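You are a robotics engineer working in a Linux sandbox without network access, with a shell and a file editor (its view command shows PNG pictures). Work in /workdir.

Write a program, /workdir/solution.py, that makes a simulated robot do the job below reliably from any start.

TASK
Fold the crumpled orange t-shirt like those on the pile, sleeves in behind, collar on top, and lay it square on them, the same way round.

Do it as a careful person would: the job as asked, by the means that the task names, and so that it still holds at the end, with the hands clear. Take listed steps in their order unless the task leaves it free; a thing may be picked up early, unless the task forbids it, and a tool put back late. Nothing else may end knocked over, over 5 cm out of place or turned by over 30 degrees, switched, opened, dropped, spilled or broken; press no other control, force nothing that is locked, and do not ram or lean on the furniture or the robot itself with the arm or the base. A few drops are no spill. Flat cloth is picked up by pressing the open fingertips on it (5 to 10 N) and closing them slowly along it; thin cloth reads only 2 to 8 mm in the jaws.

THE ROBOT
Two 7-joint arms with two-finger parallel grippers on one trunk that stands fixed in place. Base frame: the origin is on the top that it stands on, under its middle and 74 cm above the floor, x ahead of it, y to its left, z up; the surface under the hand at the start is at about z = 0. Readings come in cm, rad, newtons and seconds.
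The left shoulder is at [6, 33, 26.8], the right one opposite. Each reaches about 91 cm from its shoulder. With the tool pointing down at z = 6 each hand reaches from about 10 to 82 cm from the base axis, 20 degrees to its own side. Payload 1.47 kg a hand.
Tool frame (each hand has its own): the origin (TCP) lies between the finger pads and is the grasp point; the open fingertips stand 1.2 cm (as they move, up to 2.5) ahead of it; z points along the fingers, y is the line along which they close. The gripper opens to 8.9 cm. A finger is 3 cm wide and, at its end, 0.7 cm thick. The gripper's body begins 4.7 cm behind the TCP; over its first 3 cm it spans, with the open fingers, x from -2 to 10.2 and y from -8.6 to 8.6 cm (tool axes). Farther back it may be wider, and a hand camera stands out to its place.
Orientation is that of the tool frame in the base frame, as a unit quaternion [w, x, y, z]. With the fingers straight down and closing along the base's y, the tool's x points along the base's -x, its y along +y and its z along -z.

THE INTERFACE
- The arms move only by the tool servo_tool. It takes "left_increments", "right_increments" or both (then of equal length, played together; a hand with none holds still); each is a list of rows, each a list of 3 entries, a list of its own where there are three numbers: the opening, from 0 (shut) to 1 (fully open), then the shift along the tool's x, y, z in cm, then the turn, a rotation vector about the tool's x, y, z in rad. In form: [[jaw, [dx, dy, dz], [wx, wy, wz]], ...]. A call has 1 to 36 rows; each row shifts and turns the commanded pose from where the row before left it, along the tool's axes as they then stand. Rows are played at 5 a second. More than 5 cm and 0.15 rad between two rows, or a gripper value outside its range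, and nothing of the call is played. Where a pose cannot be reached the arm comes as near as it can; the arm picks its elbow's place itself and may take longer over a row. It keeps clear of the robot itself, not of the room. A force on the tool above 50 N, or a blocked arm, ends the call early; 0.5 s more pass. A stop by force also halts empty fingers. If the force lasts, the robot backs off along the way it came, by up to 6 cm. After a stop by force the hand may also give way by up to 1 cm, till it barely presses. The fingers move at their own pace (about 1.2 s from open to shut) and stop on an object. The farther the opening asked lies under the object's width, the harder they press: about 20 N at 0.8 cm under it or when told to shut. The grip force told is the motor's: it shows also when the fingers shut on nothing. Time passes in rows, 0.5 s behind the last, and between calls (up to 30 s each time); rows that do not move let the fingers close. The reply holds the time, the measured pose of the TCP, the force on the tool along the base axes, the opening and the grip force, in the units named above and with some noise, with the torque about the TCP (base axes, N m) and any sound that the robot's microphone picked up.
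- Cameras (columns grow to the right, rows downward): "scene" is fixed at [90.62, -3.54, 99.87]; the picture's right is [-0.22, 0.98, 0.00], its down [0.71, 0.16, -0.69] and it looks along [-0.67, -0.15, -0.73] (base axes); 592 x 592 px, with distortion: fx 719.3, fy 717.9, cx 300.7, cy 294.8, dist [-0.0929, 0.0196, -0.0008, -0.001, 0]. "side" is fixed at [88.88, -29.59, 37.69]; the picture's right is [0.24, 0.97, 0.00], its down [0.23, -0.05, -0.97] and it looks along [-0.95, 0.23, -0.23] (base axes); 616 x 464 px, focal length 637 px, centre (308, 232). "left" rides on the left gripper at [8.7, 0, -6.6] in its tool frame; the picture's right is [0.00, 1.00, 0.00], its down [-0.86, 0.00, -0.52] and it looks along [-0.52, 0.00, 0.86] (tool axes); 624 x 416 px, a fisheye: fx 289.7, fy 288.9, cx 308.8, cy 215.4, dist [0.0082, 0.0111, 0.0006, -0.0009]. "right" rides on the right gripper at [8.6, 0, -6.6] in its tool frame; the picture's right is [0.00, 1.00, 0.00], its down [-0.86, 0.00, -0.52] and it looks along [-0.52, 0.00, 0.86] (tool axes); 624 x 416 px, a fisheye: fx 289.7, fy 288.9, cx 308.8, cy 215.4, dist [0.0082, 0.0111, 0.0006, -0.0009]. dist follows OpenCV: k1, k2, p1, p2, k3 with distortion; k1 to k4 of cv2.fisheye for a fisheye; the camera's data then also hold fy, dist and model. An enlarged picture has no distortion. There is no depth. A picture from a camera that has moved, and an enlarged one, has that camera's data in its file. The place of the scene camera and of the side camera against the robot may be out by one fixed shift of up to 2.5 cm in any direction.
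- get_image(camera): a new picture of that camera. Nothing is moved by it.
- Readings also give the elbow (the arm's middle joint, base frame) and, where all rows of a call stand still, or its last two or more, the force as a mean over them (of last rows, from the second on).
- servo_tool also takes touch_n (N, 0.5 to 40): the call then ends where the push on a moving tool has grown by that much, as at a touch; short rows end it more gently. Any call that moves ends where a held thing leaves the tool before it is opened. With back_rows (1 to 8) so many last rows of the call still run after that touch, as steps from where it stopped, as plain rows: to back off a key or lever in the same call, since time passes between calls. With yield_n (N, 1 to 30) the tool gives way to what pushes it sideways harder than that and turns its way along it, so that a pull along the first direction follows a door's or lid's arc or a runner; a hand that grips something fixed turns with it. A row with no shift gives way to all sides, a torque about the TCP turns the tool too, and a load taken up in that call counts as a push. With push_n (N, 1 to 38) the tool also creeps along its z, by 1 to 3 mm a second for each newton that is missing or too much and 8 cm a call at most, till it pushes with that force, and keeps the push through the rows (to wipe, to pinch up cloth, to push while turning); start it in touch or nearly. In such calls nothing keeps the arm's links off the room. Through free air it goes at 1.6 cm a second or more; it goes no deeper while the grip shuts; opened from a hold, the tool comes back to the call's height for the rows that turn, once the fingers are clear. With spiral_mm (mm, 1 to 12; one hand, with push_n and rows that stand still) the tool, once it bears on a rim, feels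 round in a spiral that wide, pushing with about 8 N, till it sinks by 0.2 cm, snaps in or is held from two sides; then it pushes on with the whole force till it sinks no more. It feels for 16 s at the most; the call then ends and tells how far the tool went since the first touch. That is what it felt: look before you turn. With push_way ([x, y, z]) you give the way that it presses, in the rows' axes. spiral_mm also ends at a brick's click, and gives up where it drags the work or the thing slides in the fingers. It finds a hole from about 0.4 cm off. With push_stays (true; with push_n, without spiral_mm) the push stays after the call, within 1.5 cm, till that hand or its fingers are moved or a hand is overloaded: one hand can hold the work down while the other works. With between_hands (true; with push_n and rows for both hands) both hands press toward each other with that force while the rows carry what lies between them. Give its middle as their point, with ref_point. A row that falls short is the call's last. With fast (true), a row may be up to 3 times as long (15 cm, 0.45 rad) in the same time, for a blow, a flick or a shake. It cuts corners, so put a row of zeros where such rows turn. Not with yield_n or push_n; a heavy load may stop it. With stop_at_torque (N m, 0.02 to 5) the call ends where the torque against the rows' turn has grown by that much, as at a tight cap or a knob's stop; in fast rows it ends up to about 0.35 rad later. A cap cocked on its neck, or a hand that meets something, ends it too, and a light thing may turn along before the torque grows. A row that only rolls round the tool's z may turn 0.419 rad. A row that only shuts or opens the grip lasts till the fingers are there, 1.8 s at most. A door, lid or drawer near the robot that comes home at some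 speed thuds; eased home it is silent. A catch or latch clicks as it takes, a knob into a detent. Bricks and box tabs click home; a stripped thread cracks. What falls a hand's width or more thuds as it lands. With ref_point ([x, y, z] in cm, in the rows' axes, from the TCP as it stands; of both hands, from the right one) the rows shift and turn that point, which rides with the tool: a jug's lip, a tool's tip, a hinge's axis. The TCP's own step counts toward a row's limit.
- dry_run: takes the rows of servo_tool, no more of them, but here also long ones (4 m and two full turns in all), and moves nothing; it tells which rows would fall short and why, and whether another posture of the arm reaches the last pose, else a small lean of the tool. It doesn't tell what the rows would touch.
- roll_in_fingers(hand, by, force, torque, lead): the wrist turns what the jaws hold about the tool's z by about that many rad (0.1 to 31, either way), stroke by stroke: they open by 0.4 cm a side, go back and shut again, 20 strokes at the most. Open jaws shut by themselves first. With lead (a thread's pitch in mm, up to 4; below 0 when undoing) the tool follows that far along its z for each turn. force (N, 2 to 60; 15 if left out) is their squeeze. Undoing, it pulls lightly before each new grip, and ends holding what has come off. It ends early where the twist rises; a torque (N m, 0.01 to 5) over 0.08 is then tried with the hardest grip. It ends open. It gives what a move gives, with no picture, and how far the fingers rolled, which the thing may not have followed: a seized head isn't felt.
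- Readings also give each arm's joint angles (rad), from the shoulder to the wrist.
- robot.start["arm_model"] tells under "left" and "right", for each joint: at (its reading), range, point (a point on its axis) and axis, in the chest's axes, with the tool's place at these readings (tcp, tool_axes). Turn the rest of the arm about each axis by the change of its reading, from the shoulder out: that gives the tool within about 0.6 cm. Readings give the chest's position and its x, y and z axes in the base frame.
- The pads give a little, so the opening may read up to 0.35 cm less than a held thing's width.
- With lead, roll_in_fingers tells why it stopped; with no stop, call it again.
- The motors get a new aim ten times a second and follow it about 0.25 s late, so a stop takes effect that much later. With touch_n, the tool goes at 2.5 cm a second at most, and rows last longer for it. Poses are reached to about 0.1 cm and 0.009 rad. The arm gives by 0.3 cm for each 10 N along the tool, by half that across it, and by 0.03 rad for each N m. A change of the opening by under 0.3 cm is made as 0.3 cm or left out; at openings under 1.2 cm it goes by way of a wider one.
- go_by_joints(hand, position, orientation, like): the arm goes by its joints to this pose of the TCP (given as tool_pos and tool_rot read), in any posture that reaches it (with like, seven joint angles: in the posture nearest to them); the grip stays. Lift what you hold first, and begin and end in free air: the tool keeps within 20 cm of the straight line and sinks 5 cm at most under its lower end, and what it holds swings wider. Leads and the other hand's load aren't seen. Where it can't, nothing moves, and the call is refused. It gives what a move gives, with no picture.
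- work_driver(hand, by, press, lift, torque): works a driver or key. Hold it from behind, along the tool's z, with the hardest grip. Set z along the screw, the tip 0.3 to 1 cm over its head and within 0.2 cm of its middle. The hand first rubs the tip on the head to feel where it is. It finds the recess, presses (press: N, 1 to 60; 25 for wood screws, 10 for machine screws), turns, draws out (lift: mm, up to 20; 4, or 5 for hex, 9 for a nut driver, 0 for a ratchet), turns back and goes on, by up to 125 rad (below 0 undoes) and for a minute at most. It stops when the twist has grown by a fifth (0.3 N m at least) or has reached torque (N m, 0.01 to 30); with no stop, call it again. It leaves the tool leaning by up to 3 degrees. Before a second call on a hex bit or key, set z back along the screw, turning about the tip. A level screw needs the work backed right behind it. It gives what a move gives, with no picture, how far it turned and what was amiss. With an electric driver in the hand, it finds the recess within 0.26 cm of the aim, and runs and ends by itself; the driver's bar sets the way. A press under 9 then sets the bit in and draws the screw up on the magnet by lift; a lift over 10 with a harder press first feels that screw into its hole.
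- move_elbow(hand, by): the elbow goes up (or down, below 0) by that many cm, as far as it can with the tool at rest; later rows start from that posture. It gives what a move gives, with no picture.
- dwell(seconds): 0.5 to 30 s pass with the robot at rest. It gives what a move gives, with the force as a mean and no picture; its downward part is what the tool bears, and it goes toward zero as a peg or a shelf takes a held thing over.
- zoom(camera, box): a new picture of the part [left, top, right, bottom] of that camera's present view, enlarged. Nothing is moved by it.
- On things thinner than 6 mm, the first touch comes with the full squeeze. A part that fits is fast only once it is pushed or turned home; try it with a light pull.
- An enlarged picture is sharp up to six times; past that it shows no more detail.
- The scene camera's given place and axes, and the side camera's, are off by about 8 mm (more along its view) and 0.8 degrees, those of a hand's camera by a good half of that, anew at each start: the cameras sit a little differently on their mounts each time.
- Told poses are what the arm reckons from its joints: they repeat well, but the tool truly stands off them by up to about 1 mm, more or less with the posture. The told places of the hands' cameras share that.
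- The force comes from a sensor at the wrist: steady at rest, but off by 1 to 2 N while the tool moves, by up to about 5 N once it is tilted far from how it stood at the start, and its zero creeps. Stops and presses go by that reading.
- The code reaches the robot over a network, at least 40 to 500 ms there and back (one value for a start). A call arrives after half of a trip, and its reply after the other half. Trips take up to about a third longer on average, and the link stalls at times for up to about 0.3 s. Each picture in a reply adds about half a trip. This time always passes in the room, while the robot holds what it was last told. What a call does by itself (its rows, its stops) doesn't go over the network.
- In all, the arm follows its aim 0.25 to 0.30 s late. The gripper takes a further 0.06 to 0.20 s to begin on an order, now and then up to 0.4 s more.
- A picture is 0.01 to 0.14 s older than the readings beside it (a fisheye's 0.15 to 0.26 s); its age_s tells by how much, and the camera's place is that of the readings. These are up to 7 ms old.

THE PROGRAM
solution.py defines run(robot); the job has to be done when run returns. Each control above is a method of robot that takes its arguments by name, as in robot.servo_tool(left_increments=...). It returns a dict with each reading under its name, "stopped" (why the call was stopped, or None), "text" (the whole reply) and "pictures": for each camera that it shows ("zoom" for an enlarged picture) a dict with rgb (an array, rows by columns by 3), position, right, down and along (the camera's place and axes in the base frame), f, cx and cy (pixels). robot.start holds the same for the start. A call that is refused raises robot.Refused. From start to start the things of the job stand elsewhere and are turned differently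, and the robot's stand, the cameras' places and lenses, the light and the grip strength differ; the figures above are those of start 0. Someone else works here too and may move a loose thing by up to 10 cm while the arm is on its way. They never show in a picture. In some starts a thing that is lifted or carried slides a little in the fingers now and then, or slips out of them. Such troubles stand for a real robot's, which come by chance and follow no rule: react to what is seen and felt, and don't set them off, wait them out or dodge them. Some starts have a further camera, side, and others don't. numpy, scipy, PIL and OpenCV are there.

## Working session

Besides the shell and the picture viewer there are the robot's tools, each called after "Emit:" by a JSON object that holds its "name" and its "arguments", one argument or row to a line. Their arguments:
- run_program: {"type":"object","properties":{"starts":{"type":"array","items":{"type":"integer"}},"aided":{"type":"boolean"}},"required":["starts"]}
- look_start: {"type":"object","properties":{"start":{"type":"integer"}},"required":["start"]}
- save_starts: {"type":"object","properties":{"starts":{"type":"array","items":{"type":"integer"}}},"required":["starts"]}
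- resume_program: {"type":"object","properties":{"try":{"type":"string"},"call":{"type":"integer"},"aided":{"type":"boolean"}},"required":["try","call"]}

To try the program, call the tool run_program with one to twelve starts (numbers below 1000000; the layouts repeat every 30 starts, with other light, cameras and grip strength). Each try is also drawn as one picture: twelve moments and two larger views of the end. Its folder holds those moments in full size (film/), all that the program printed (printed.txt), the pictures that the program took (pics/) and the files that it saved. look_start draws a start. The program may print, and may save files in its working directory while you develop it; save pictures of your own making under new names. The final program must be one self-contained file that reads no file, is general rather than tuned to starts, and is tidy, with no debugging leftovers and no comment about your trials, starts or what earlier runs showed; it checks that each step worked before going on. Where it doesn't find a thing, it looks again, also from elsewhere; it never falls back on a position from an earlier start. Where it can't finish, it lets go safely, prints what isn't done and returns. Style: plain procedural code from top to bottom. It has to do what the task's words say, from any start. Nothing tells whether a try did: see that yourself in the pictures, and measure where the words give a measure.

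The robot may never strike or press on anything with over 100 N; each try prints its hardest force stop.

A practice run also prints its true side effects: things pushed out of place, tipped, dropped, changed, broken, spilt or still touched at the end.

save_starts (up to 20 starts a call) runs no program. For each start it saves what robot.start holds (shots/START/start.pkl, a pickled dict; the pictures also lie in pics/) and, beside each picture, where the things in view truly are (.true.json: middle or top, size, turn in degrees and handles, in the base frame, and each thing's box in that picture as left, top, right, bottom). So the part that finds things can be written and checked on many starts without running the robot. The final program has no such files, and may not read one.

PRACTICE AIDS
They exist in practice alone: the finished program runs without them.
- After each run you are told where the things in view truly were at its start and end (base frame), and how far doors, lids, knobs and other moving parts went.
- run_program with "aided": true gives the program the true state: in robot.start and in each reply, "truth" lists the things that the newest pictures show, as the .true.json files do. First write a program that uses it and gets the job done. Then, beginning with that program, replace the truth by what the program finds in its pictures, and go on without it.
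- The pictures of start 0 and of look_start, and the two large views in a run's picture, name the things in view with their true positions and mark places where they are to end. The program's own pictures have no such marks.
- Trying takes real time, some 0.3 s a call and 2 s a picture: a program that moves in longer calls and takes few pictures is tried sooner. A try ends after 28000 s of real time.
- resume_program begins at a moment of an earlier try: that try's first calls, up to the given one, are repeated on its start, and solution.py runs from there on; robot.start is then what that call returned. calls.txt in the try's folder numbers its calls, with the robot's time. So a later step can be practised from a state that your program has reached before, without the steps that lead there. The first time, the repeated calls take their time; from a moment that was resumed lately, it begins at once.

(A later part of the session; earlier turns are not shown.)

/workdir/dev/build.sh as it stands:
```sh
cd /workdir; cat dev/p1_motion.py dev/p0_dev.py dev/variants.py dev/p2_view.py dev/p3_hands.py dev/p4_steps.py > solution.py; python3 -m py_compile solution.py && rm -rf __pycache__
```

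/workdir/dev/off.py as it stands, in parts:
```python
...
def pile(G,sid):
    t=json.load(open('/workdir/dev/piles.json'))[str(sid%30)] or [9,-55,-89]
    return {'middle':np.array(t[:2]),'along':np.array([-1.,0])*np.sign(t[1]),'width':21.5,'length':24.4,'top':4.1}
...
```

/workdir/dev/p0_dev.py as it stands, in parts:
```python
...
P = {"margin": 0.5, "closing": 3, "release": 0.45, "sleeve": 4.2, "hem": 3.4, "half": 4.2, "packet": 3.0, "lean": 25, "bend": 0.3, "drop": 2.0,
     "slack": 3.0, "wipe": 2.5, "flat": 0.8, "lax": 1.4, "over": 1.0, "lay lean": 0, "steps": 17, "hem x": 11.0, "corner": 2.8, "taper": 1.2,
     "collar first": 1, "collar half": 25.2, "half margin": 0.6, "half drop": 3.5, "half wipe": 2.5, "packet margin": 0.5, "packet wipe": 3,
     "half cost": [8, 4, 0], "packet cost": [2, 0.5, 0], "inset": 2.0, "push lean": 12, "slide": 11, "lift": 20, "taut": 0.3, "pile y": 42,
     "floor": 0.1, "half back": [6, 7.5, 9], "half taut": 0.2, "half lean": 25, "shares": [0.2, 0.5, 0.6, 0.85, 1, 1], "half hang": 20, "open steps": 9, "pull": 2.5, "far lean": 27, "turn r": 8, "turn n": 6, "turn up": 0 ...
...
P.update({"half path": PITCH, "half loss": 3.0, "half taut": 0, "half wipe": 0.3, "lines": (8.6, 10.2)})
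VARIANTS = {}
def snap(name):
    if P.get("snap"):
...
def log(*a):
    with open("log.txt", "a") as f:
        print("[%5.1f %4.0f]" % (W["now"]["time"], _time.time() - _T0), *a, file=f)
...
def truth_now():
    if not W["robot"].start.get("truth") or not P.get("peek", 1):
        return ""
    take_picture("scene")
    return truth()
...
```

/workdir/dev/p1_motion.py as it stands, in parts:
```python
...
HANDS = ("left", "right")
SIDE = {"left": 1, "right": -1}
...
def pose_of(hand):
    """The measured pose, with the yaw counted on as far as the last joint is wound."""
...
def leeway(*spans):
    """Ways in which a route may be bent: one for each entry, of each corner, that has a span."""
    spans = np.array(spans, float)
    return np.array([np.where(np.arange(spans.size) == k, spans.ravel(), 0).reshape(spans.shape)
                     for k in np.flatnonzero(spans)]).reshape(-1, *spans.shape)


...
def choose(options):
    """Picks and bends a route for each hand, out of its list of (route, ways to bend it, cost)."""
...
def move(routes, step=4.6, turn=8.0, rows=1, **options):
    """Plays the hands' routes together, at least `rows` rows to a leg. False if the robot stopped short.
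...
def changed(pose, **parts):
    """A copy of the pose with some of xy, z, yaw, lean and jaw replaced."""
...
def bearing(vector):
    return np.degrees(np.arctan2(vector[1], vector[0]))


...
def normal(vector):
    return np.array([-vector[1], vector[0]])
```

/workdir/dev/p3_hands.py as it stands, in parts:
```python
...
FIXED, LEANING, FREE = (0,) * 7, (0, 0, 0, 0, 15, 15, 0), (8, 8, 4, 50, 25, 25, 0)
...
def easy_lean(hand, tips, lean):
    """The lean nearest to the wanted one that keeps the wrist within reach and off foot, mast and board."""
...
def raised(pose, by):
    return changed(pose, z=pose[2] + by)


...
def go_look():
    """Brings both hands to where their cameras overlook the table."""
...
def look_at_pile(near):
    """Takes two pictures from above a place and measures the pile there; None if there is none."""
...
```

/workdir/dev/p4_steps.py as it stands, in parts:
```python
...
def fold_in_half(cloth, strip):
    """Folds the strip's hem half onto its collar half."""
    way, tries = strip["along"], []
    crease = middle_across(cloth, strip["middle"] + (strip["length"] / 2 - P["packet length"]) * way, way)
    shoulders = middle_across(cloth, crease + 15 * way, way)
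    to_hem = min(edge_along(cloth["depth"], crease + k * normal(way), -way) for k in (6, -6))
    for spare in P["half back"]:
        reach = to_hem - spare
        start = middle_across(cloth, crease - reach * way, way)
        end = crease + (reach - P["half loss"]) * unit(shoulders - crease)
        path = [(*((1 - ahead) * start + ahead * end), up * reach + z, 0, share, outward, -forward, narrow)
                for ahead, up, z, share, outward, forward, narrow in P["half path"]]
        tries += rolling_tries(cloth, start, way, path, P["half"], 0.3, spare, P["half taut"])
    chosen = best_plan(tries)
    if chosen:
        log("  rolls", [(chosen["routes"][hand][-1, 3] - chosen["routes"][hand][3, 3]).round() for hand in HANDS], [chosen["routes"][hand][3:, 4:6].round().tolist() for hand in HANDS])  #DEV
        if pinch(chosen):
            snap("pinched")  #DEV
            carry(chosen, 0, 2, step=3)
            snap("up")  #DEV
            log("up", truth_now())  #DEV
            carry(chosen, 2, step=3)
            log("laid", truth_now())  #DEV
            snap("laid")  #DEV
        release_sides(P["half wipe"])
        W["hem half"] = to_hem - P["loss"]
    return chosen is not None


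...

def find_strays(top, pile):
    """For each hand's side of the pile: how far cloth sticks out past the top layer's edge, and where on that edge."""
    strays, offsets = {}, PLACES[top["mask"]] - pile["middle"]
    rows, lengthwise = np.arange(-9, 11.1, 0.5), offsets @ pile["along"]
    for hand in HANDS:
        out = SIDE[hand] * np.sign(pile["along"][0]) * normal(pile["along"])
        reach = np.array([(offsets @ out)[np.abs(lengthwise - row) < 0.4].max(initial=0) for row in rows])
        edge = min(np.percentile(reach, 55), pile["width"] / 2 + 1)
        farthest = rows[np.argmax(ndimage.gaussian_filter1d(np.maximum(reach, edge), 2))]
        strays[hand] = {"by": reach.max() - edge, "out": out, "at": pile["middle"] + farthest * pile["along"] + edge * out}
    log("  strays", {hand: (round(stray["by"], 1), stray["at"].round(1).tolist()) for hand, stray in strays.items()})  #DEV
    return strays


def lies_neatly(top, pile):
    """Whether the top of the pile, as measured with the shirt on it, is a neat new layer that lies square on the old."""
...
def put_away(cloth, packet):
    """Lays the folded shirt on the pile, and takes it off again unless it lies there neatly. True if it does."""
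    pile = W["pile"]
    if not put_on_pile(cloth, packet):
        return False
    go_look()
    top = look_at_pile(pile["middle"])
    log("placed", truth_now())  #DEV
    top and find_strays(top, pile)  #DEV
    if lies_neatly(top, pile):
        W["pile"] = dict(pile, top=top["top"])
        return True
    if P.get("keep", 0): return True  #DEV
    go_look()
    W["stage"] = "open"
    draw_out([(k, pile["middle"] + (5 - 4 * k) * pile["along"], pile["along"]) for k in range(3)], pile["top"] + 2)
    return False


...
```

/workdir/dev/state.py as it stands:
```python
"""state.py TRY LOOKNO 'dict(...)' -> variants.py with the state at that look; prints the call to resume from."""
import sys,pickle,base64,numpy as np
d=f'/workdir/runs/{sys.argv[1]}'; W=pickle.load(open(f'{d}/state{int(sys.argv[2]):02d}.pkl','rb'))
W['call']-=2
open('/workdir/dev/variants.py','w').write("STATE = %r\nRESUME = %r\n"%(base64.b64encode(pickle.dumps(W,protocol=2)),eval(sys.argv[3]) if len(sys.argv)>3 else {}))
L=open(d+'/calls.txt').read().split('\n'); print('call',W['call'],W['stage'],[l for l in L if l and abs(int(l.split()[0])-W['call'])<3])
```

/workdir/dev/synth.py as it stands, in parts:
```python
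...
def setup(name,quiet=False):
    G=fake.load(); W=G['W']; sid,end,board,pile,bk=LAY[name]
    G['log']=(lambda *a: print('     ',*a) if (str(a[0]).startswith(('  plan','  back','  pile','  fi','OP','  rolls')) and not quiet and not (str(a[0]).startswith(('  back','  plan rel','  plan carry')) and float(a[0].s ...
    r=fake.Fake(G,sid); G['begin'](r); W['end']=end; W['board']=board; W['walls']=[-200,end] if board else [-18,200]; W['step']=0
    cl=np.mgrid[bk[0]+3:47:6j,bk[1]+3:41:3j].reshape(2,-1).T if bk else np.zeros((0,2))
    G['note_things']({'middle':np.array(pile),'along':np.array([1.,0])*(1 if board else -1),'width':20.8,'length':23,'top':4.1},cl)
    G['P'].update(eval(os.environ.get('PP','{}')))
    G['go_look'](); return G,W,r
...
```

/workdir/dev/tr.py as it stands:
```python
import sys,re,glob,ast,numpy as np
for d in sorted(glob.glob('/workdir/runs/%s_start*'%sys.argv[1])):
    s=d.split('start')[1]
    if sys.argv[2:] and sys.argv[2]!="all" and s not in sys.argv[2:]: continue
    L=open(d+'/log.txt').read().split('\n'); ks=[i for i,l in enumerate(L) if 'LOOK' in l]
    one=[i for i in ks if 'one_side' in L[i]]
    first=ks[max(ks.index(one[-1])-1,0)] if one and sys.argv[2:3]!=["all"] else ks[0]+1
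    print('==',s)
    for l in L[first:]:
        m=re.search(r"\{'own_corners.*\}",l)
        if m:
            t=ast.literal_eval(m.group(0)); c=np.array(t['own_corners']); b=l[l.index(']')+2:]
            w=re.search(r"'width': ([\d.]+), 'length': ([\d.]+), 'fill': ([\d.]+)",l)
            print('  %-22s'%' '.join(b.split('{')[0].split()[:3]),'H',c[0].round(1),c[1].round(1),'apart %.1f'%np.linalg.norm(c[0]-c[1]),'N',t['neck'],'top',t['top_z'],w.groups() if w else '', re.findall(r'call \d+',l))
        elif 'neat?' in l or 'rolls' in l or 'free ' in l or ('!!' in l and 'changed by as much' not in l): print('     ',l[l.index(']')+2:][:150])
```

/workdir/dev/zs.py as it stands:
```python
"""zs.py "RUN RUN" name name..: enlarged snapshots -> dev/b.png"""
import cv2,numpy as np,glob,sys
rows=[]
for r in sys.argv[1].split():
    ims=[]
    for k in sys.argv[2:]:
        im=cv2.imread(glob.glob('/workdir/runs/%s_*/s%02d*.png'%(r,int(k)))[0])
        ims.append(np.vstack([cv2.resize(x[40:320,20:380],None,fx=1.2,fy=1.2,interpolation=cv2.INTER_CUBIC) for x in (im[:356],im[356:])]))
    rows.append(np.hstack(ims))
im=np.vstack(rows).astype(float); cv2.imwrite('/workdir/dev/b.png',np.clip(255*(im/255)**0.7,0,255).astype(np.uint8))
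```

View /workdir/dev/a.png

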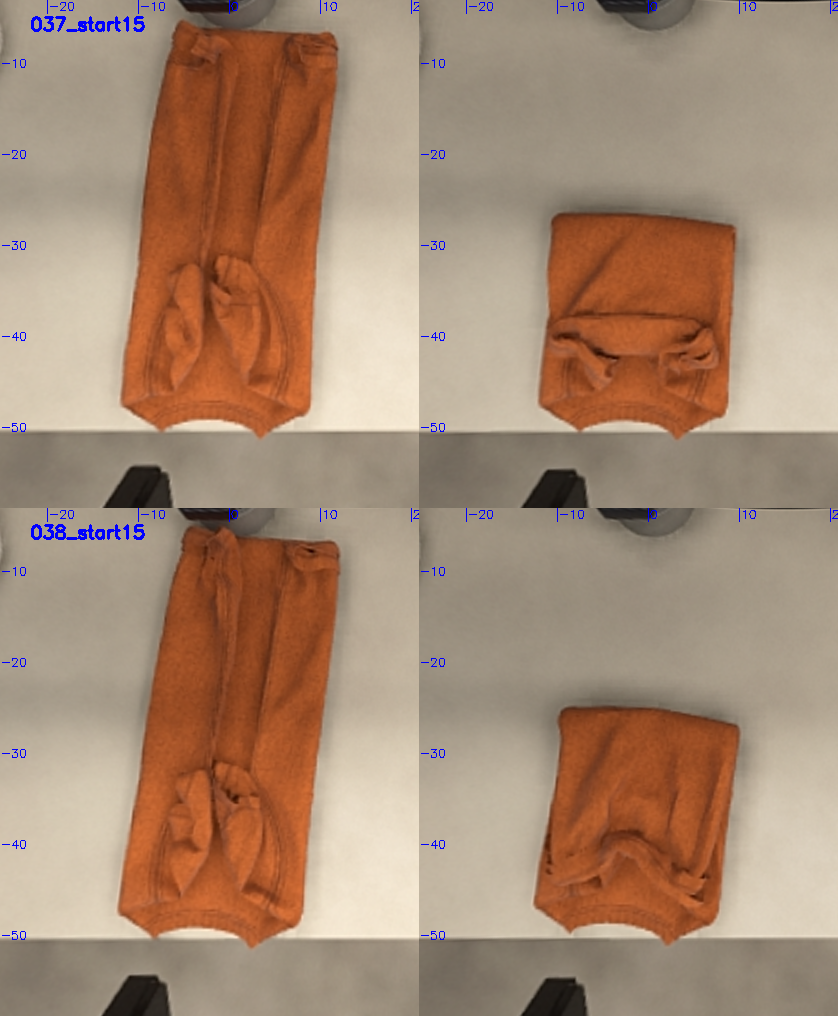

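View /workdir/dev/b.png

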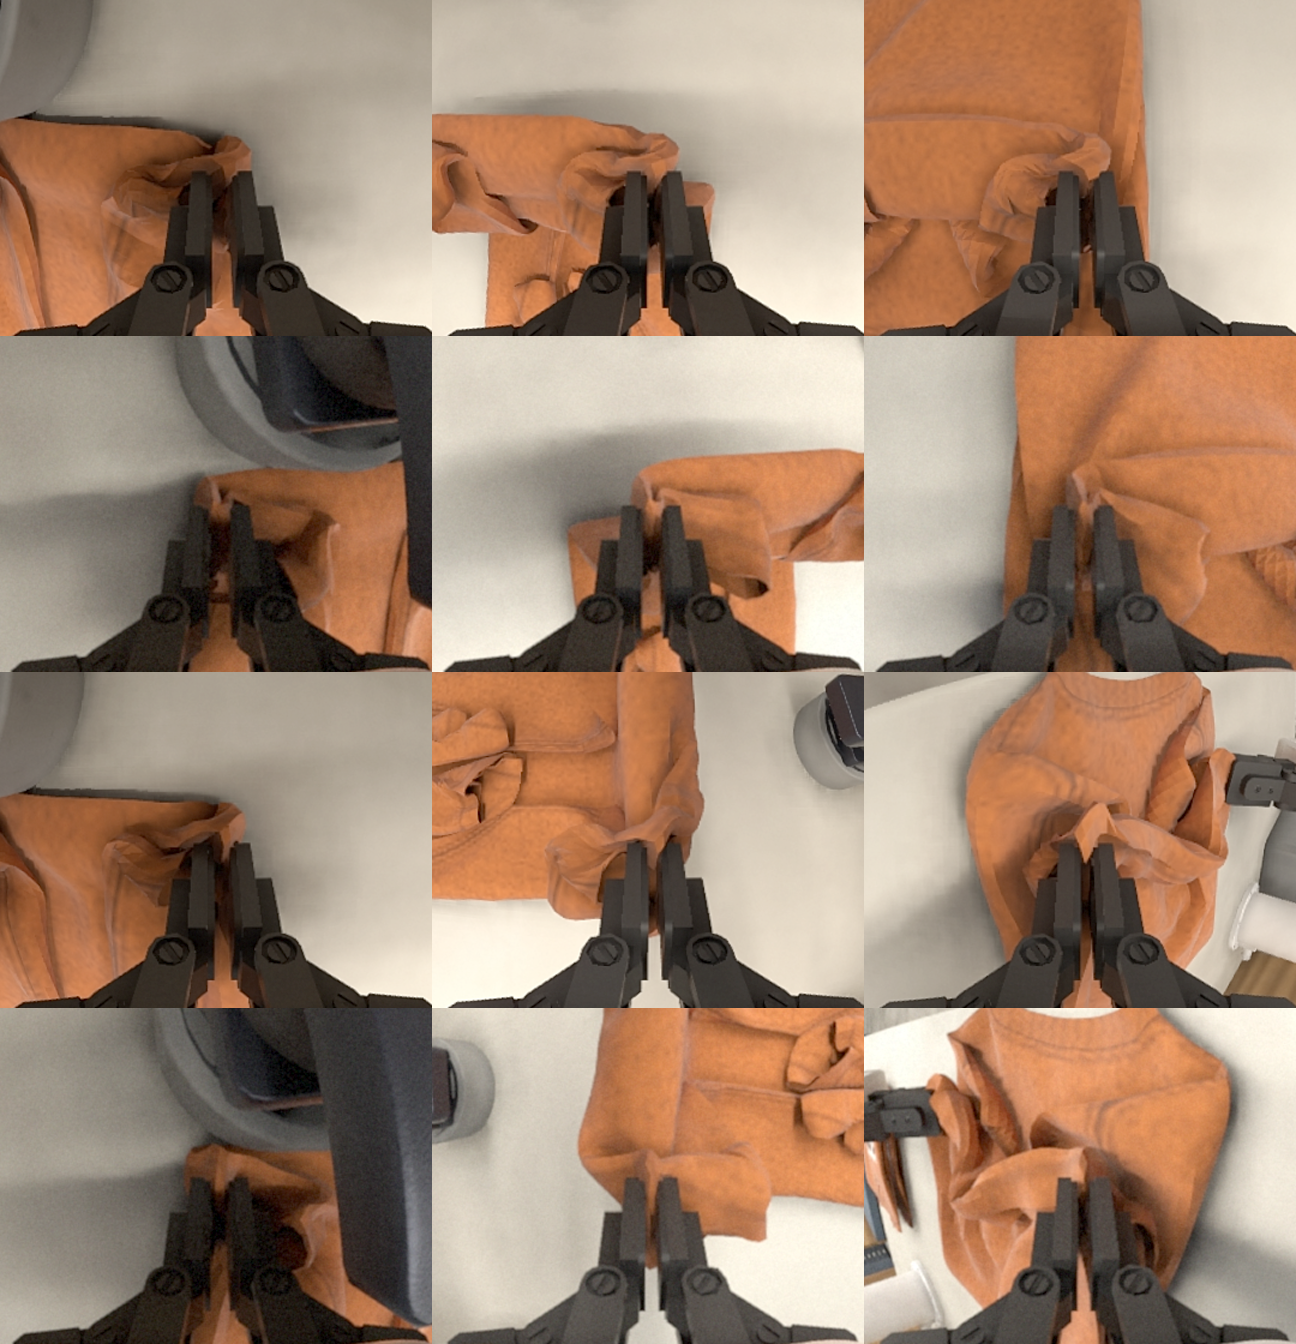

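```bash
cd /workdir; for r in 031 032 033 035; do grep -h "^RESUME" runs/${r}_*/solution.py | cut -c1-420; grep -h claimed runs/${r}_*/log.txt | cut -c1-200; done; S=0.15 FROM=2 python3 dev/ex.py 031 032 033 035 | grep -v "laid\|LOOK [23]"
```

```text
RESUME = {'force': 1, 'keep': 1, 'steps': 4, 'stop': 'both sides', 'by side': {1: {'kind': 'along', 'corner': 3.2, 'sleeve': 3.6, 'lean': 40}, -1: {'kind': 'edge', 'corner': 1.9, 'sleeve': 2.6, 'lean': 40, 'wipe': 4, 'margin': 0.3}}}
RESUME = {'force': 1, 'keep': 1, 'steps': 4, 'lax': 4, 'stop': 'both sides', 'by side': {1: {'kind': 'edge', 'corner': 2.0, 'sleeve': 2.6}, -1: {'stroke': (6, 1.5, 0.3)}}}
RESUME = {'force': 1, 'keep': 1, 'steps': 4, 'lax': 2, 'half': 2.8, 'half wipe': 1.2, 'packet wipe': 2, 'scoop': 4.0}
RESUME = {'force': 1, 'keep': 1, 'steps': 4, 'lax': 2, 'snap': 1, 'half': 2.8, 'half back': [2.2, 3, 4], 'half taut': 0, 'half wipe': 0.3, 'packet length': 23.5, 'packet wipe': 1, 'scoop': 4.0, 'hem spare': 3.0, 'lines': (7.8, 10.2), 'tag': 'a', 'claim': [{}, {'lines': (7.0, 10.2), 'half taut': -1.5, 'scoop': 5.5, 'packet wipe': 2}]}
[152.5    1] claimed 1 {'lines': (7.0, 10.2), 'half taut': -1.5, 'scoop': 5.5, 'packet wipe': 2}
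== 15
  stroked                H [8.5 3.1 4.3] [ 9.9 10.7  3.3] apart 7.8 N [50.1, 0.7, 0.2] top 5.2  []
== 15
  LOOK 4 halved          H [41.9 -9.6  2.2] [48.6  9.7  0.8] apart 20.5 N [49.6, -3.0, 0.2] top 4.8 ('21.84', '23.22', '0.86') ['call 115']
        free 16.8 of 22.8 turn 7.907165527343722
        rolls [(-171.0), (188.0)] [([25., 32.]), ([ 17., -37.])]
  over pile              H [43.  31.7 24.2] [44.8 48.  24.8] apart 16.4 N [48.6, 42.2, 23.8] top 28.1  []
  on pile                H [27.6 33.3  7. ] [23.2 48.6  7.4] apart 15.9 N [20.7, 41.8, 5.2] top 9.2  []
  placed                 H [26.7 30.5  6. ] [23.1 54.1  6.8] apart 23.9 N [20.6, 42.0, 4.9] top 8.6  []
        neat? growth [-1.2  3.2] edges [0.  1.8] mark [0.2 0.5] fill 0.82 rise 3.5 turn 0
== 15
```

View /workdir/dev/a.png

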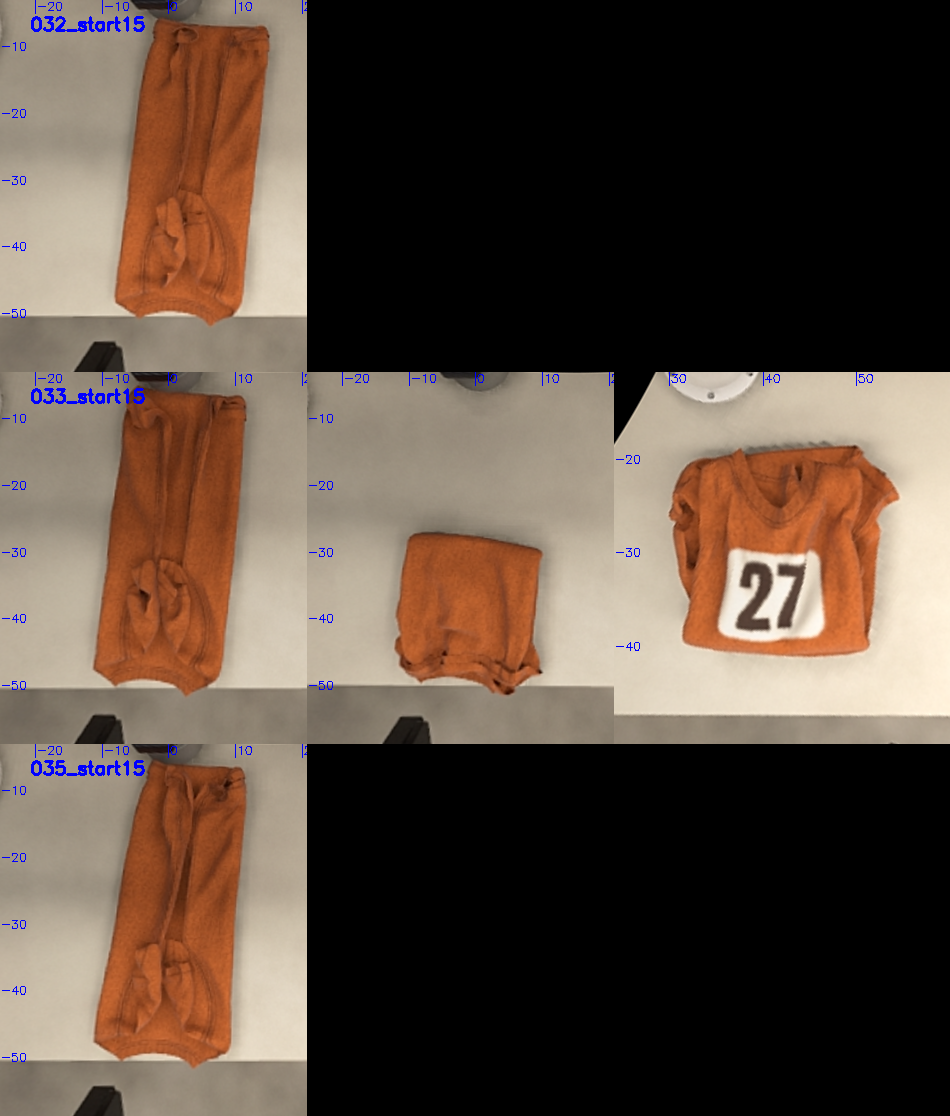

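```bash
cd /workdir; python3 - <<'E'
p='/workdir/dev/p4_steps.py'; s=open(p).read()
s=s.replace('''def find_strays(top, pile):''','''def pat(middle, along, rows, height):
    """Presses folded cloth down with the open fingertips of both hands, at some distances along it from its middle."""
    out = np.sign(along[0]) * normal(along)
    places = {hand: [middle + row * along + SIDE[hand] * across * out for row, across in rows] for hand in HANDS}
    options = {hand: [] for hand in HANDS}
    for hand in HANDS:
        lean = easy_lean(hand, np.r_[places[hand][0], height], 15 * SIDE[hand] * out) @ out * out
        for yaw in (bearing(along) - 90) % 180 + np.array([-180, 0, 180, 360]):
            route = [np.r_[place, height, yaw, lean, P["pat jaw"]] for place in places[hand]]
            route = [changed((pose_of(hand) + route[0]) / 2, z=30), raised(route[0], 9)] + route + [raised(route[-1], 9)]
            ways = np.zeros((1, len(route), 7))
            ways[0, 1:, 4:6] = 10 * out
            options[hand].append((route, np.concatenate([leeway(FREE, *[FIXED] * (len(route) - 1)), ways]), abs(yaw - pose_of(hand)[3]) / 200))
    chosen = choose(options)
    log("  plan pat %.1f" % chosen["room"], chosen["explain"])  #DEV
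    routes = chosen["routes"]
    if chosen["room"] > 0.3 and move({hand: routes[hand][:2] for hand in HANDS}, step=9, turn=18, fast=True):
        for k in range(2, 2 + len(rows)):
            move({hand: [changed(routes[hand][k], z=height + 3), routes[hand][k]] for hand in HANDS}, step=3)
            move({hand: pose_of(hand) for hand in HANDS}, rows=8, push_n=P["pat n"])
            move({hand: changed(pose_of(hand), z=height + 3) for hand in HANDS})
            log("patted", truth_now())  #DEV
        move({hand: routes[hand][-1] for hand in HANDS})


def find_strays(top, pile):''')
s=s.replace('''    top and find_strays(top, pile)  #DEV
''','''    top and find_strays(top, pile)  #DEV
    if P.get("pat"):  #DEV
        lies_neatly(top, pile); go_look(); pat(pile["middle"], pile["along"], P["pat"], pile["top"] + 2.5); go_look(); top = look_at_pile(pile["middle"])  #DEV
''')
s=s.replace('W["hem half"] = to_hem - P["loss"]','W["hem half"] = to_hem - P["hem loss"]')
open(p,'w').write(s)
p='/workdir/dev/p0_dev.py'; s=open(p).read()
s=s.replace('VARIANTS = {}\n','P.update({"hem loss": 5.6, "pat jaw": 0.45, "pat n": 12})\nVARIANTS = {}\n',1)
open(p,'w').write(s)
E
echo 'P.update({})' > dev/variants.py; sh dev/build.sh
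cat > /tmp/t.py <<'E'
import sys; sys.path.insert(0,'/workdir/dev'); import synth
G,W,r=synth.setup('A42'); p=W['pile']; G['pat'](p['middle'],p['along'],[(3,6.5),(3,5),(-6,7)],6.6); print(r.worst)
E
python3 /tmp/t.py
python3 dev/state.py 030_start15 11 '{"force":1,"keep":1,"steps":4,"lax":2,"snap":1,"tag":"a39","claim":[{"packet length":23.5,"pat":[(3,7),(3,4.5),(-6,7)]},{"packet length":24.5,"hem loss":3,"hem spare":2.5,"half loss":2,"half path":[(0.12, 0.55, 1, 0.07, 15, 15, 0), (0.45, 0.8, 1, 0.25, 15, 35, 0), (0.8, 0.55, 2, 0.4, 15, 45, 0), (1, 0, 3.5, 0.42, 15, 48, 0)]}]}'; sh dev/build.sh
```

```text
        plan pat 2.9 it1 bend 0.2 
0.0016790328709803148
call 81 open ['79 148.3 s servo_tool', '80 151.3 s go_by_joints', '81 152.5 s go_by_joints', '82 152.6 s get_image', '83 152.7 s get_image']
```

Emit:
{"name": "resume_program", "arguments": {
  "try": "030_start15",
  "call": 81,
  "aided": true
}}

```text
start 15: the program ran to its end; ended at 336 s after 113 calls; force stops 0; side effects: none; picture: runs/039_start15/film.png
truly, at the start (base frame, cm): orange t-shirt middle [18.7, 1.5, 2.6], its own corners (two of the hem, then the upper outer ends) [[23.3, 5.4, 0.6], [22.2, 0.1, 0.2], [16.8, 4.4, 0.1], [23.2, -12.4, 0.7]], the middle of its top edge [16.0, -3.3, 0.2], 20% lying open; folded orange t-shirt middle [30.7, 42.1, 3.1], turned 91.0 degrees; folded orange t-shirt middle [31.0, 41.7, 1.0], turned 89.0 degrees
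truly, at the end (base frame, cm): orange t-shirt middle [31.9, 42.7, 5.7], its own corners (two of the hem, then the upper outer ends) [[20.5, 34.2, 6.0], [20.7, 52.8, 3.9], [32.9, 46.5, 5.1], [34.2, 37.9, 5.0]], the middle of its top edge [33.5, 43.2, 7.2], 23% lying open
```

Emit:
{"name": "resume_program", "arguments": {
  "try": "030_start15",
  "call": 81,
  "aided": true
}}

```text
start 15: the program ran to its end; ended at 270 s after 89 calls; force stops 0; side effects: none; picture: runs/040_start15/film.png
truly, at the start (base frame, cm): orange t-shirt middle [18.7, 1.5, 2.6], its own corners (two of the hem, then the upper outer ends) [[23.3, 5.4, 0.6], [22.2, 0.1, 0.2], [16.8, 4.4, 0.1], [23.2, -12.4, 0.7]], the middle of its top edge [16.0, -3.3, 0.2], 20% lying open; folded orange t-shirt middle [30.7, 42.1, 3.1], turned 91.0 degrees; folded orange t-shirt middle [31.0, 41.7, 1.0], turned 89.0 degrees
truly, at the end (base frame, cm): orange t-shirt middle [31.9, 42.5, 6.1], its own corners (two of the hem, then the upper outer ends) [[22.0, 36.9, 5.9], [23.8, 46.1, 6.3], [33.3, 47.6, 5.6], [32.9, 38.0, 5.5]], the middle of its top edge [25.0, 42.0, 7.1], 22% lying open
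```

```bash
cd /workdir; python3 dev/zs.py "039 040" 7 8 9 10 11; S=0.11 FROM=2 python3 dev/ex.py 039 040 | grep -v "LOOK 2"; grep -h patted runs/039*/log.txt | grep -o "top_z[^,]*"
```

```text
== 15
  laid                   H [  5.3 -17.2   0.2] [8.  5.8 3.2] apart 23.4 N [49.7, -2.1, 0.2] top 3.9  []
  laid                   H [ 6.8 -2.9  4.4] [9.1 5.1 3. ] apart 8.4 N [49.8, -3.5, 0.2] top 4.6  []
  LOOK 3 both_sides      H [ 7.8 -0.6  5.7] [9.7 7.7 2.9] apart 9.0 N [49.6, -3.6, 0.2] top 6.0 ('19.91', '45.96', '0.91') ['call 113']
        rolls [(0.0), (0.0)] [[[21.0, 12.0], [23.0, 13.0], [36.0, 9.0], [47.0, 2.0], [50.0, 2.0]], [[31.0, -19.0], [13.0, -10.0], [33.0,
  up                     H [26.2 -2.  17.4] [25.7  5.6 16. ] apart 7.7 N [49.2, -3.9, 0.2] top 18.2  []
  laid                   H [45.6 -7.6  5.4] [45.7  2.3  3.9] apart 10.0 N [49.8, -3.6, 0.2] top 6.0  []
  LOOK 4 halved          H [47.5 -6.1  5.1] [46.2  1.2  3.7] apart 7.5 N [49.8, -3.6, 0.2] top 6.2 ('20.13', '22.64', '0.9') ['call 131']
        free 14.5 of 22.1 turn 9.391533136367798
        rolls [(-146.0), (189.0)] [([13., 41.]), ([ 18., -38.])]
  taut 13.7 ->           H [26.  -6.2 27.6] [27.   9.6 24.4] apart 16.2 N [33.3, -0.8, 27.9] top 29.3  []
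  over pile              H [40.  36.2 25.3] [38.9 52.6 22.7] apart 16.6 N [47.9, 43.0, 25.0] top 27.8  []
  on pile                H [21.4 33.7  6.6] [22.2 53.9  4.4] apart 20.3 N [28.3, 42.8, 9.4] top 12.1  []
  placed                 H [20.7 34.4  6.2] [21.6 53.4  3.6] apart 19.2 N [28.6, 43.2, 8.7] top 11.9  []
        neat? growth [-2.3  1.8] edges [-1.1  1.8] mark [0.4 1. ] fill 0.84 rise 3.6 turn 3
          !! stopped in row 1 (left hand): the held thing left the tool; the commanded pose is now the measured one
  patted                 H [20.6 34.2  6.1] [21.1 53.1  3.6] apart 19.1 N [27.3, 43.0, 8.0] top 10.1  []
          !! stopped in row 1 (left hand): the held thing left the tool; the commanded pose is now the measured one
  patted                 H [20.5 34.2  6. ] [20.7 52.8  3.9] apart 18.7 N [26.6, 42.6, 6.7] top 10.5  []
          !! stopped in row 1 (left hand): the held thing left the tool; the commanded pose is now the measured one
  patted                 H [20.5 34.2  6. ] [20.7 52.8  3.9] apart 18.7 N [33.5, 43.2, 7.2] top 9.9  []
== 15
  laid                   H [  5.3 -17.1   0.1] [6.1 5.5 2.3] apart 22.7 N [49.5, -1.8, 0.2] top 3.8  []
  laid                   H [ 5.  -5.8  1.9] [6.5 5.7 3.4] apart 11.7 N [49.4, -2.3, 0.2] top 4.5  []
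  LOOK 3 both_sides      H [ 5.2 -5.5  3.6] [6.4 5.8 3.3] apart 11.4 N [49.4, -2.1, 0.2] top 4.5 ('20.53', '46.31', '0.87') ['call 112']
        rolls [(75.0), (-75.0)] [[[13.0, 14.0], [21.0, 12.0], [35.0, 17.0], [45.0, 25.0], [48.0, 25.0]], [[26.0, -15.0], [20.0, -10.0], 
  up                     H [22.1 -5.8 15.9] [24.   5.  16.3] apart 11.0 N [49.2, -2.2, 0.2] top 17.2  []
  laid                   H [44.6 -7.7  3. ] [44.4  4.8  1.6] apart 12.6 N [49.4, -2.0, 0.2] top 5.1  []
  LOOK 4 halved          H [45.2 -7.4  3.1] [44.6  4.7  1.9] apart 12.2 N [49.4, -2.0, 0.2] top 5.7 ('21.04', '24.07', '0.91') ['call 130']
        free 15.3 of 23.8 turn 3.3212658166885376
        rolls [(-158.0), (183.0)] [([24., -8.]), ([ 16., -26.])]
  taut 14.4 ->           H [26.8 -3.7 26.5] [28.8  2.8 25.7] apart 6.8 N [34.9, -1.0, 24.2] top 29.2  []
  over pile              H [43.2 39.8 24.5] [45.  46.7 24.1] apart 7.1 N [51.3, 43.3, 23.5] top 27.5  []
  on pile                H [21.9 36.5  6. ] [23.7 47.   6.5] apart 10.7 N [24.8, 41.7, 7.4] top 11.3  []
  placed                 H [22.  36.9  5.9] [23.8 46.1  6.3] apart 9.4 N [25.0, 42.0, 7.1] top 11.2  []
top_z': 10.1
top_z': 10.5
top_z': 9.9
```

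```bash
cd /workdir; ls -la dev/a.png dev/b.png; ls runs | tail -3
```

```text
-rw-r--r-- 1 agent agent 1563963 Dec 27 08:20 dev/a.png
-rw-r--r-- 1 agent agent 3997969 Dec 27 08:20 dev/b.png
038_start15
039_start15
040_start15
```

View /workdir/dev/a.png

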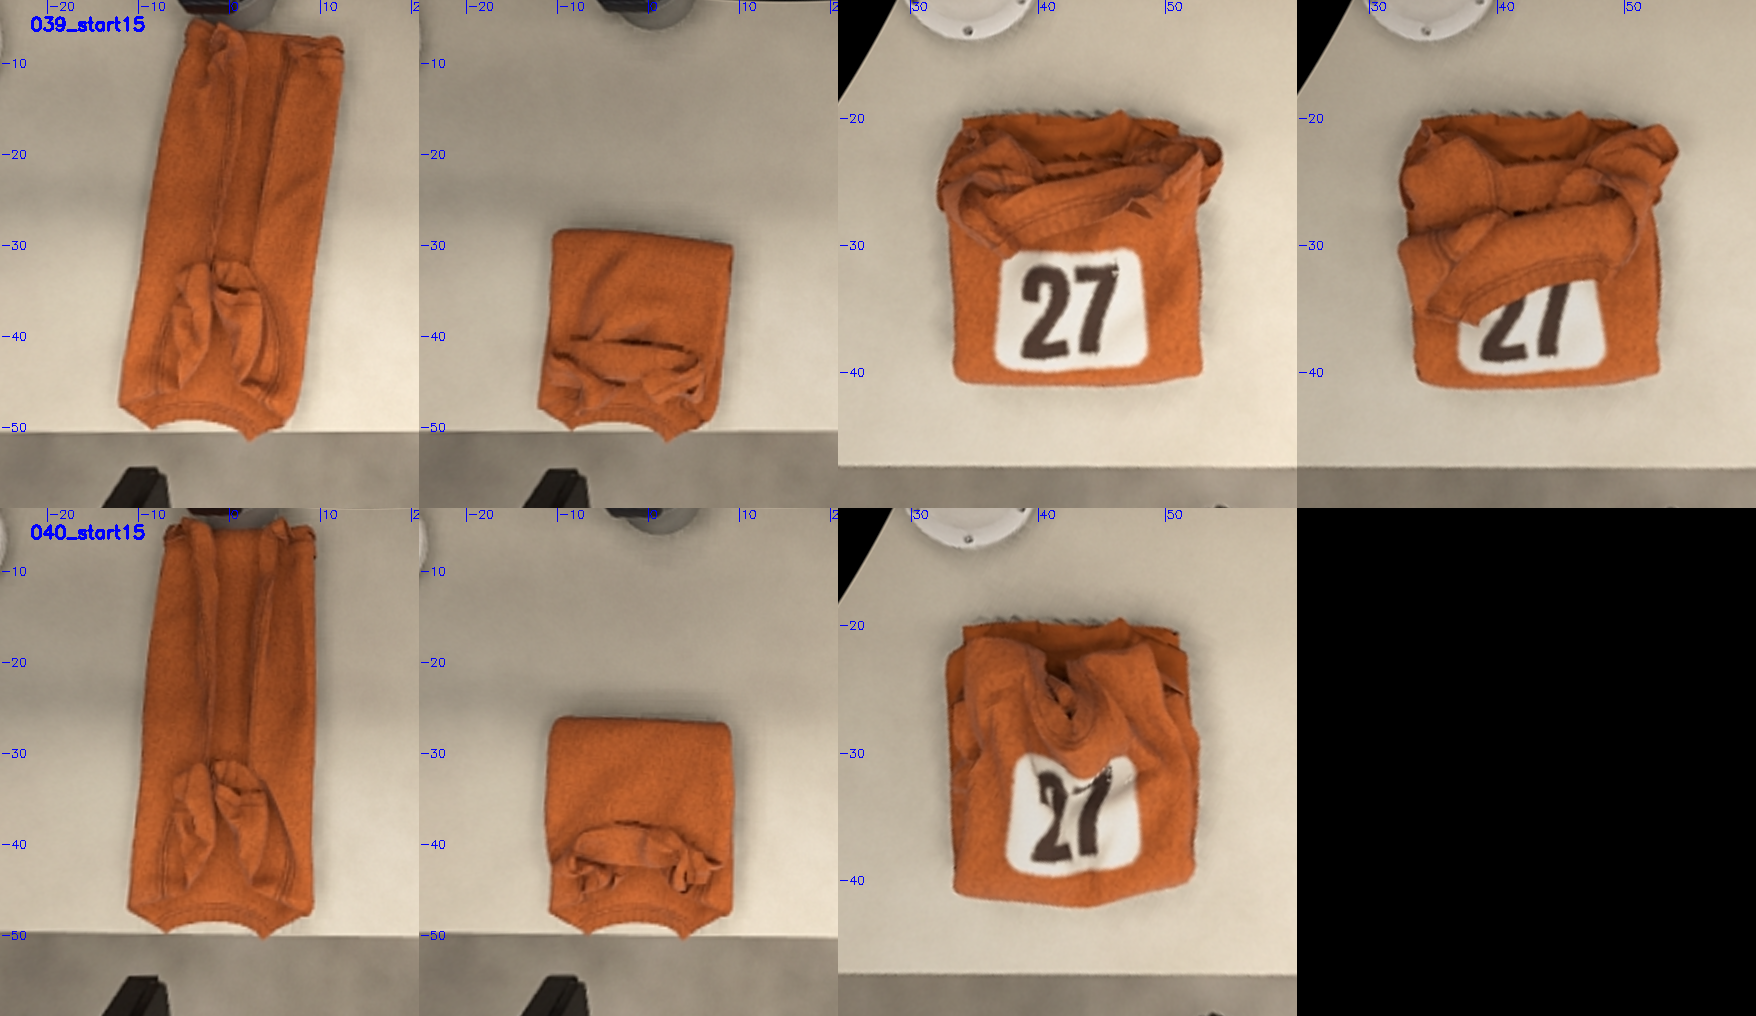

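View /workdir/dev/b.png

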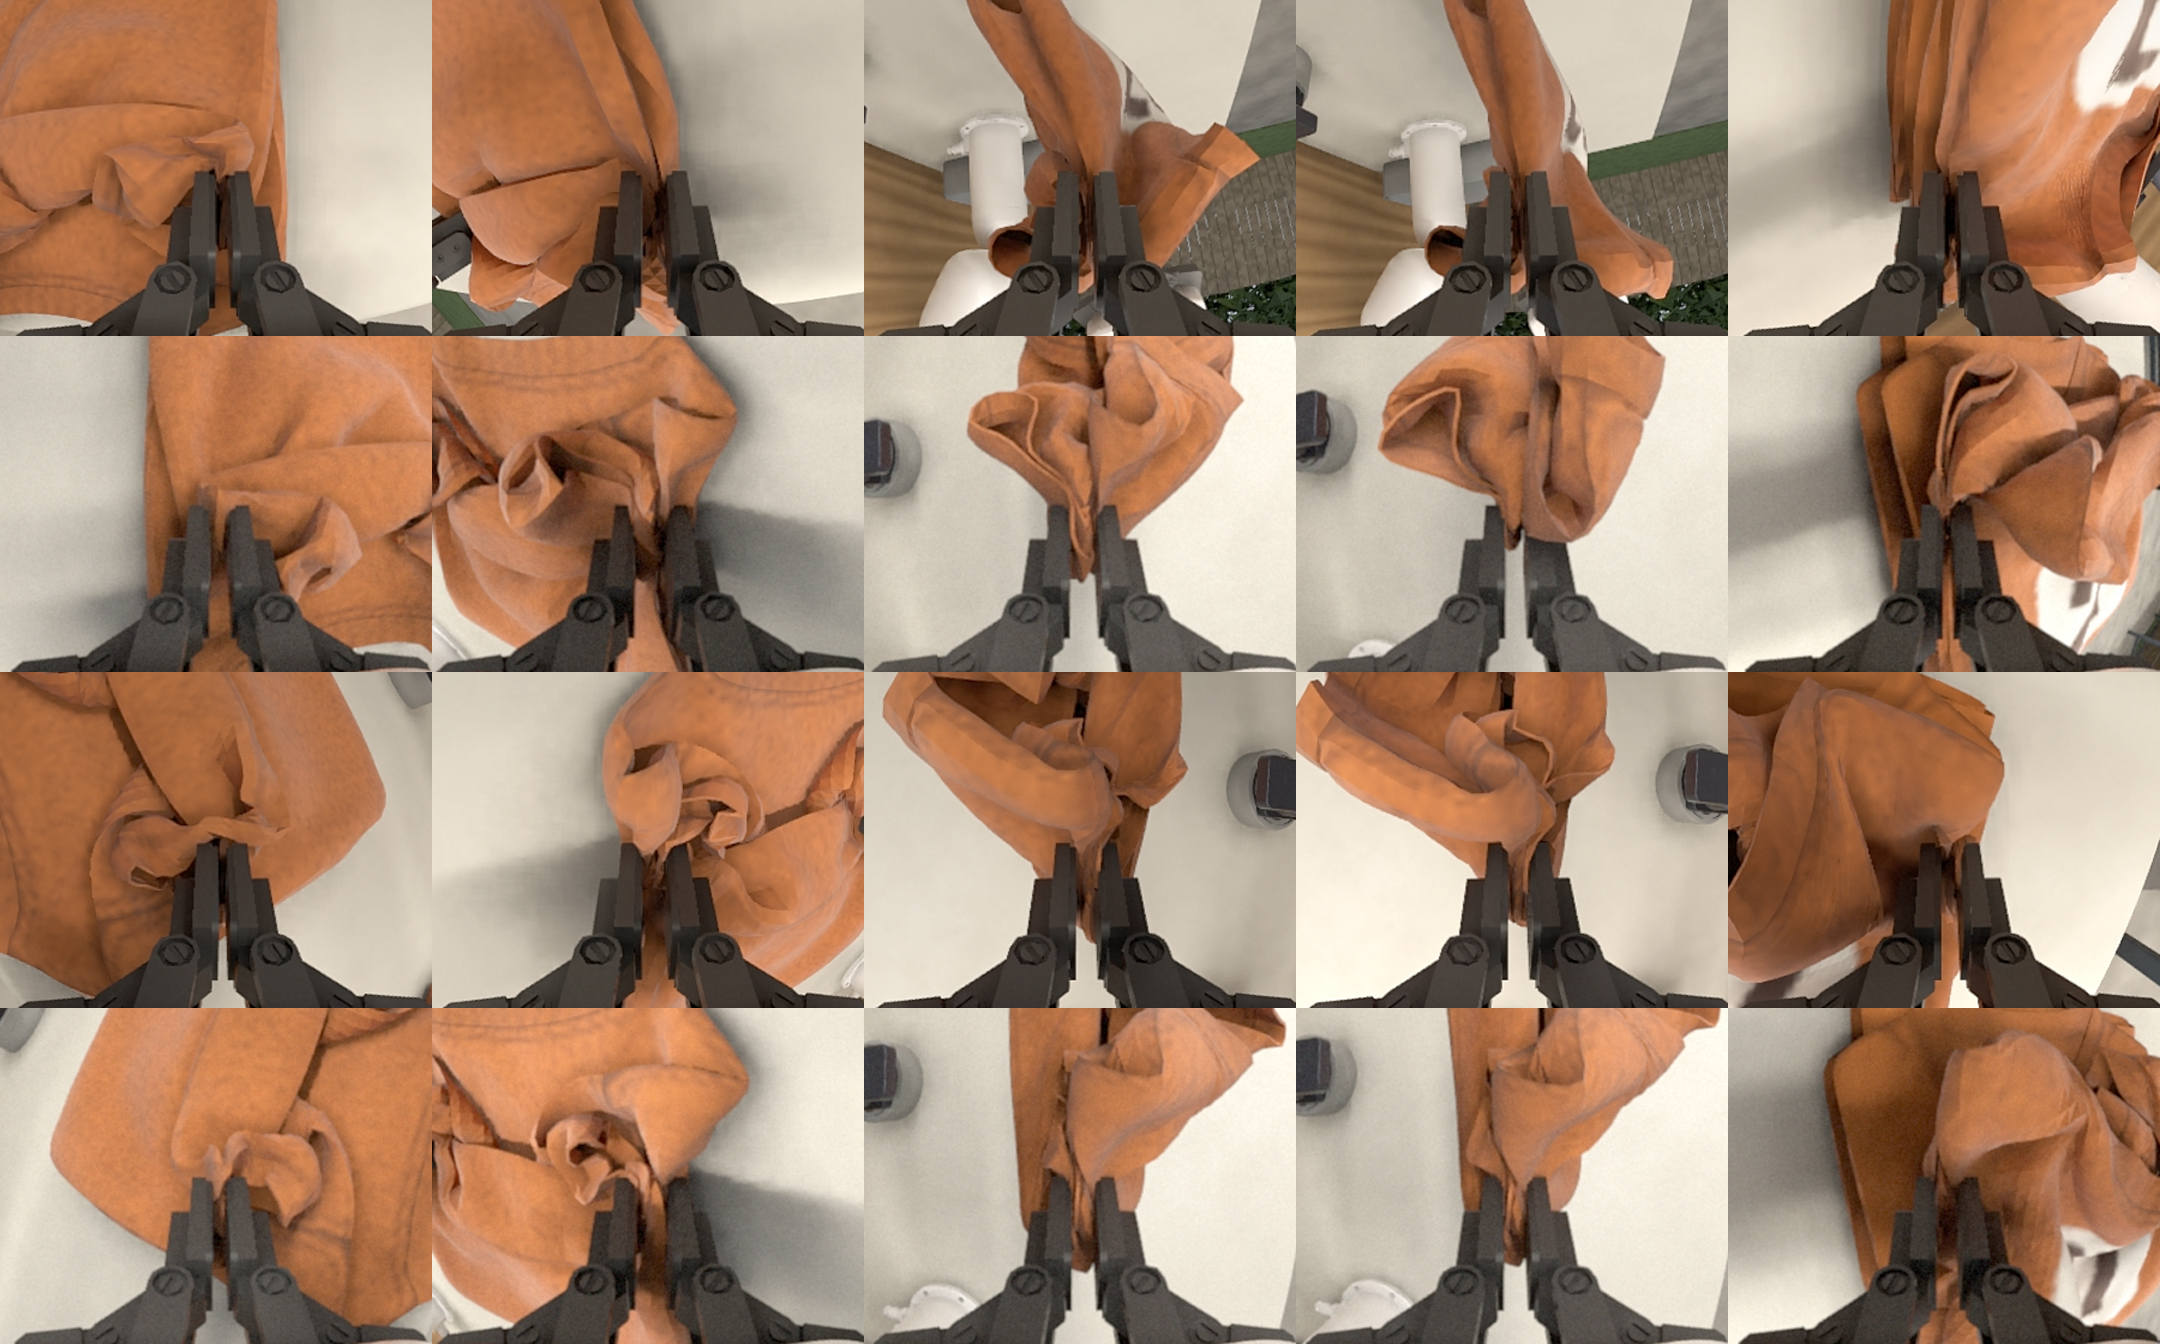

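```bash
cd /workdir; grep -h "taut\|stopp" runs/040*/log.txt | cut -c1-150; grep -B3 -h "taut" runs/040*/log.txt | cut -c1-260 | head -5; sed -n '/^def put_on_pile/,/^def place_in_reach/p' dev/p4_030.py
```

```text
[242.8  526]     !! stopped in row 5 (right hand): the force on the tool changed by as much as was asked; the commanded pose now lies on the row's lin
[242.8  528] taut 14.4 -> 15.6 {'own_corners': [[26.8, -3.7, 26.5], [28.8, 2.8, 25.7], [27.1, 5.6, 18.2], [27.5, -7.2, 18.1]], 'neck': [34.9, -1.0, 24
[252.5  636]     !! stopped in row 5 (left hand): the force on the tool changed by as much as was asked; the commanded pose now lies on the row's line
[241.1  502]     l [27.9, 6.4, 24.7, 97.4, 7.5, 29.6] g0.68 F[0.0, -3.0, -1.2] q[0.17, -0.68, 0.3, 2.58, 0.76, 1.23, -1.29] r [27.5, -8.0, 24.7, 268.0, 7.5, -25.6] g0.80 F[0.8, 3.5, -0.7] q[0.25, -0.69, 0.23, 2.57, 0.65, 1.24, -1.32]
[242.8  526]     l [27.8, 7.0, 24.8, 97.2, 7.7, 29.8] g0.68 F[0.1, -2.5, -1.2] q[0.18, -0.69, 0.28, 2.58, 0.75, 1.25, -1.31] r [27.4, -8.6, 24.7, 268.3, 7.5, -26.0] g0.76 F[0.7, 3.1, -0.8] q[0.25, -0.7, 0.21, 2.58, 0.64, 1.25, -1.33]
[242.8  526]     !! stopped in row 5 (right hand): the force on the tool changed by as much as was asked; the commanded pose now lies on the row's line, as far along as t
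[242.8  528] taut 14.4 -> 15.6 {'own_corners': [[26.8, -3.7, 26.5], [28.8, 2.8, 25.7], [27.1, 5.6, 18.2], [27.5, -7.2, 18.1]], 'neck': [34.9, -1.0, 24.2], 'top_z': 29.2, 'lies_open': 0.1, 'centre': [27.7, -0.7, 19.3]}
def put_on_pile(cloth, packet):
    """Takes the folded shirt by its sides, near one end, and turns it over onto the pile. False if it isn't taken."""
    pile, sign = W["pile"], P["grip end"] or collar_side()
    way, onward = -sign * packet["along"], sign * pile["along"]
    free = min(W["hem half"] - P["hem spare"], packet["length"] - P["collar spare"]) if sign > 0 else packet["length"] - P["crease spare"]
    start = middle_across(cloth, packet["middle"] + (packet["length"] / 2 - free) * way, way)
    turn, level = (bearing(onward) - bearing(way) + 180) % 360 - 180, pile["top"]
    end = pile["middle"] + (free - packet["length"] / 2 + P["shift"]) * onward
    over, high = end - (free + P["over"]) * onward, level + free + 6
    log("  free %.1f of %.1f" % (free, packet["length"]), "turn", turn)  #DEV
    lean = P["pile lean"]
    path = [(*(start + 0.2 * free * way), 0.55 * free + 1, 0, 0.15, 30, 0), (*(start + 0.75 * free * way), free + 1, 0, 0.45, lean, 0),
            (*(start + 0.9 * free * way), high, 0, 0.5, lean, 0), (max(over[0], 28), 0.5 * (start[1] + over[1]), high, turn / 2, 0.5, lean, 0),
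            (*over, high - 2, turn, 0.5, lean, 0), (*over, level + free + 1.5, turn, 0.55, lean, 0),
            (*(end - 0.8 * free * onward), level + 0.82 * free + 1.5, turn, 0.7, lean, 10),
            (*(end - 0.35 * free * onward), level + 0.45 * free + 2.5, turn, 0.95, lean, P["pile hang"]),
            (*end, level + 4, turn, 1, lean, P["pile hang"])]
    chosen = best_plan(rolling_tries(cloth, start, way, path, P["scoop"], 1.3, 0))
    if chosen is None:
        return False
    log("  rolls", [(chosen["routes"][hand][-1, 3] - chosen["routes"][hand][3, 3]).round() for hand in HANDS], [chosen["routes"][hand][-1, 4:6].round() for hand in HANDS])  #DEV
    held = pinch(chosen)
    if held and carry(chosen, 0, 5, step=3.5) and not W["slipped"]:
        log("over pile", truth_now())  #DEV
        if carry(chosen, 5, step=2.5):
            move({hand: raised(pose_of(hand), -P["sink"]) for hand in HANDS}, step=0.5, touch_n=2)
            log("on pile", truth_now())  #DEV
    elif held:
        move({hand: chosen["routes"][hand][6:2:-1] for hand in HANDS}, step=3)
    release_sides(P["packet wipe"])
    return held


def place_in_reach(pile):
```

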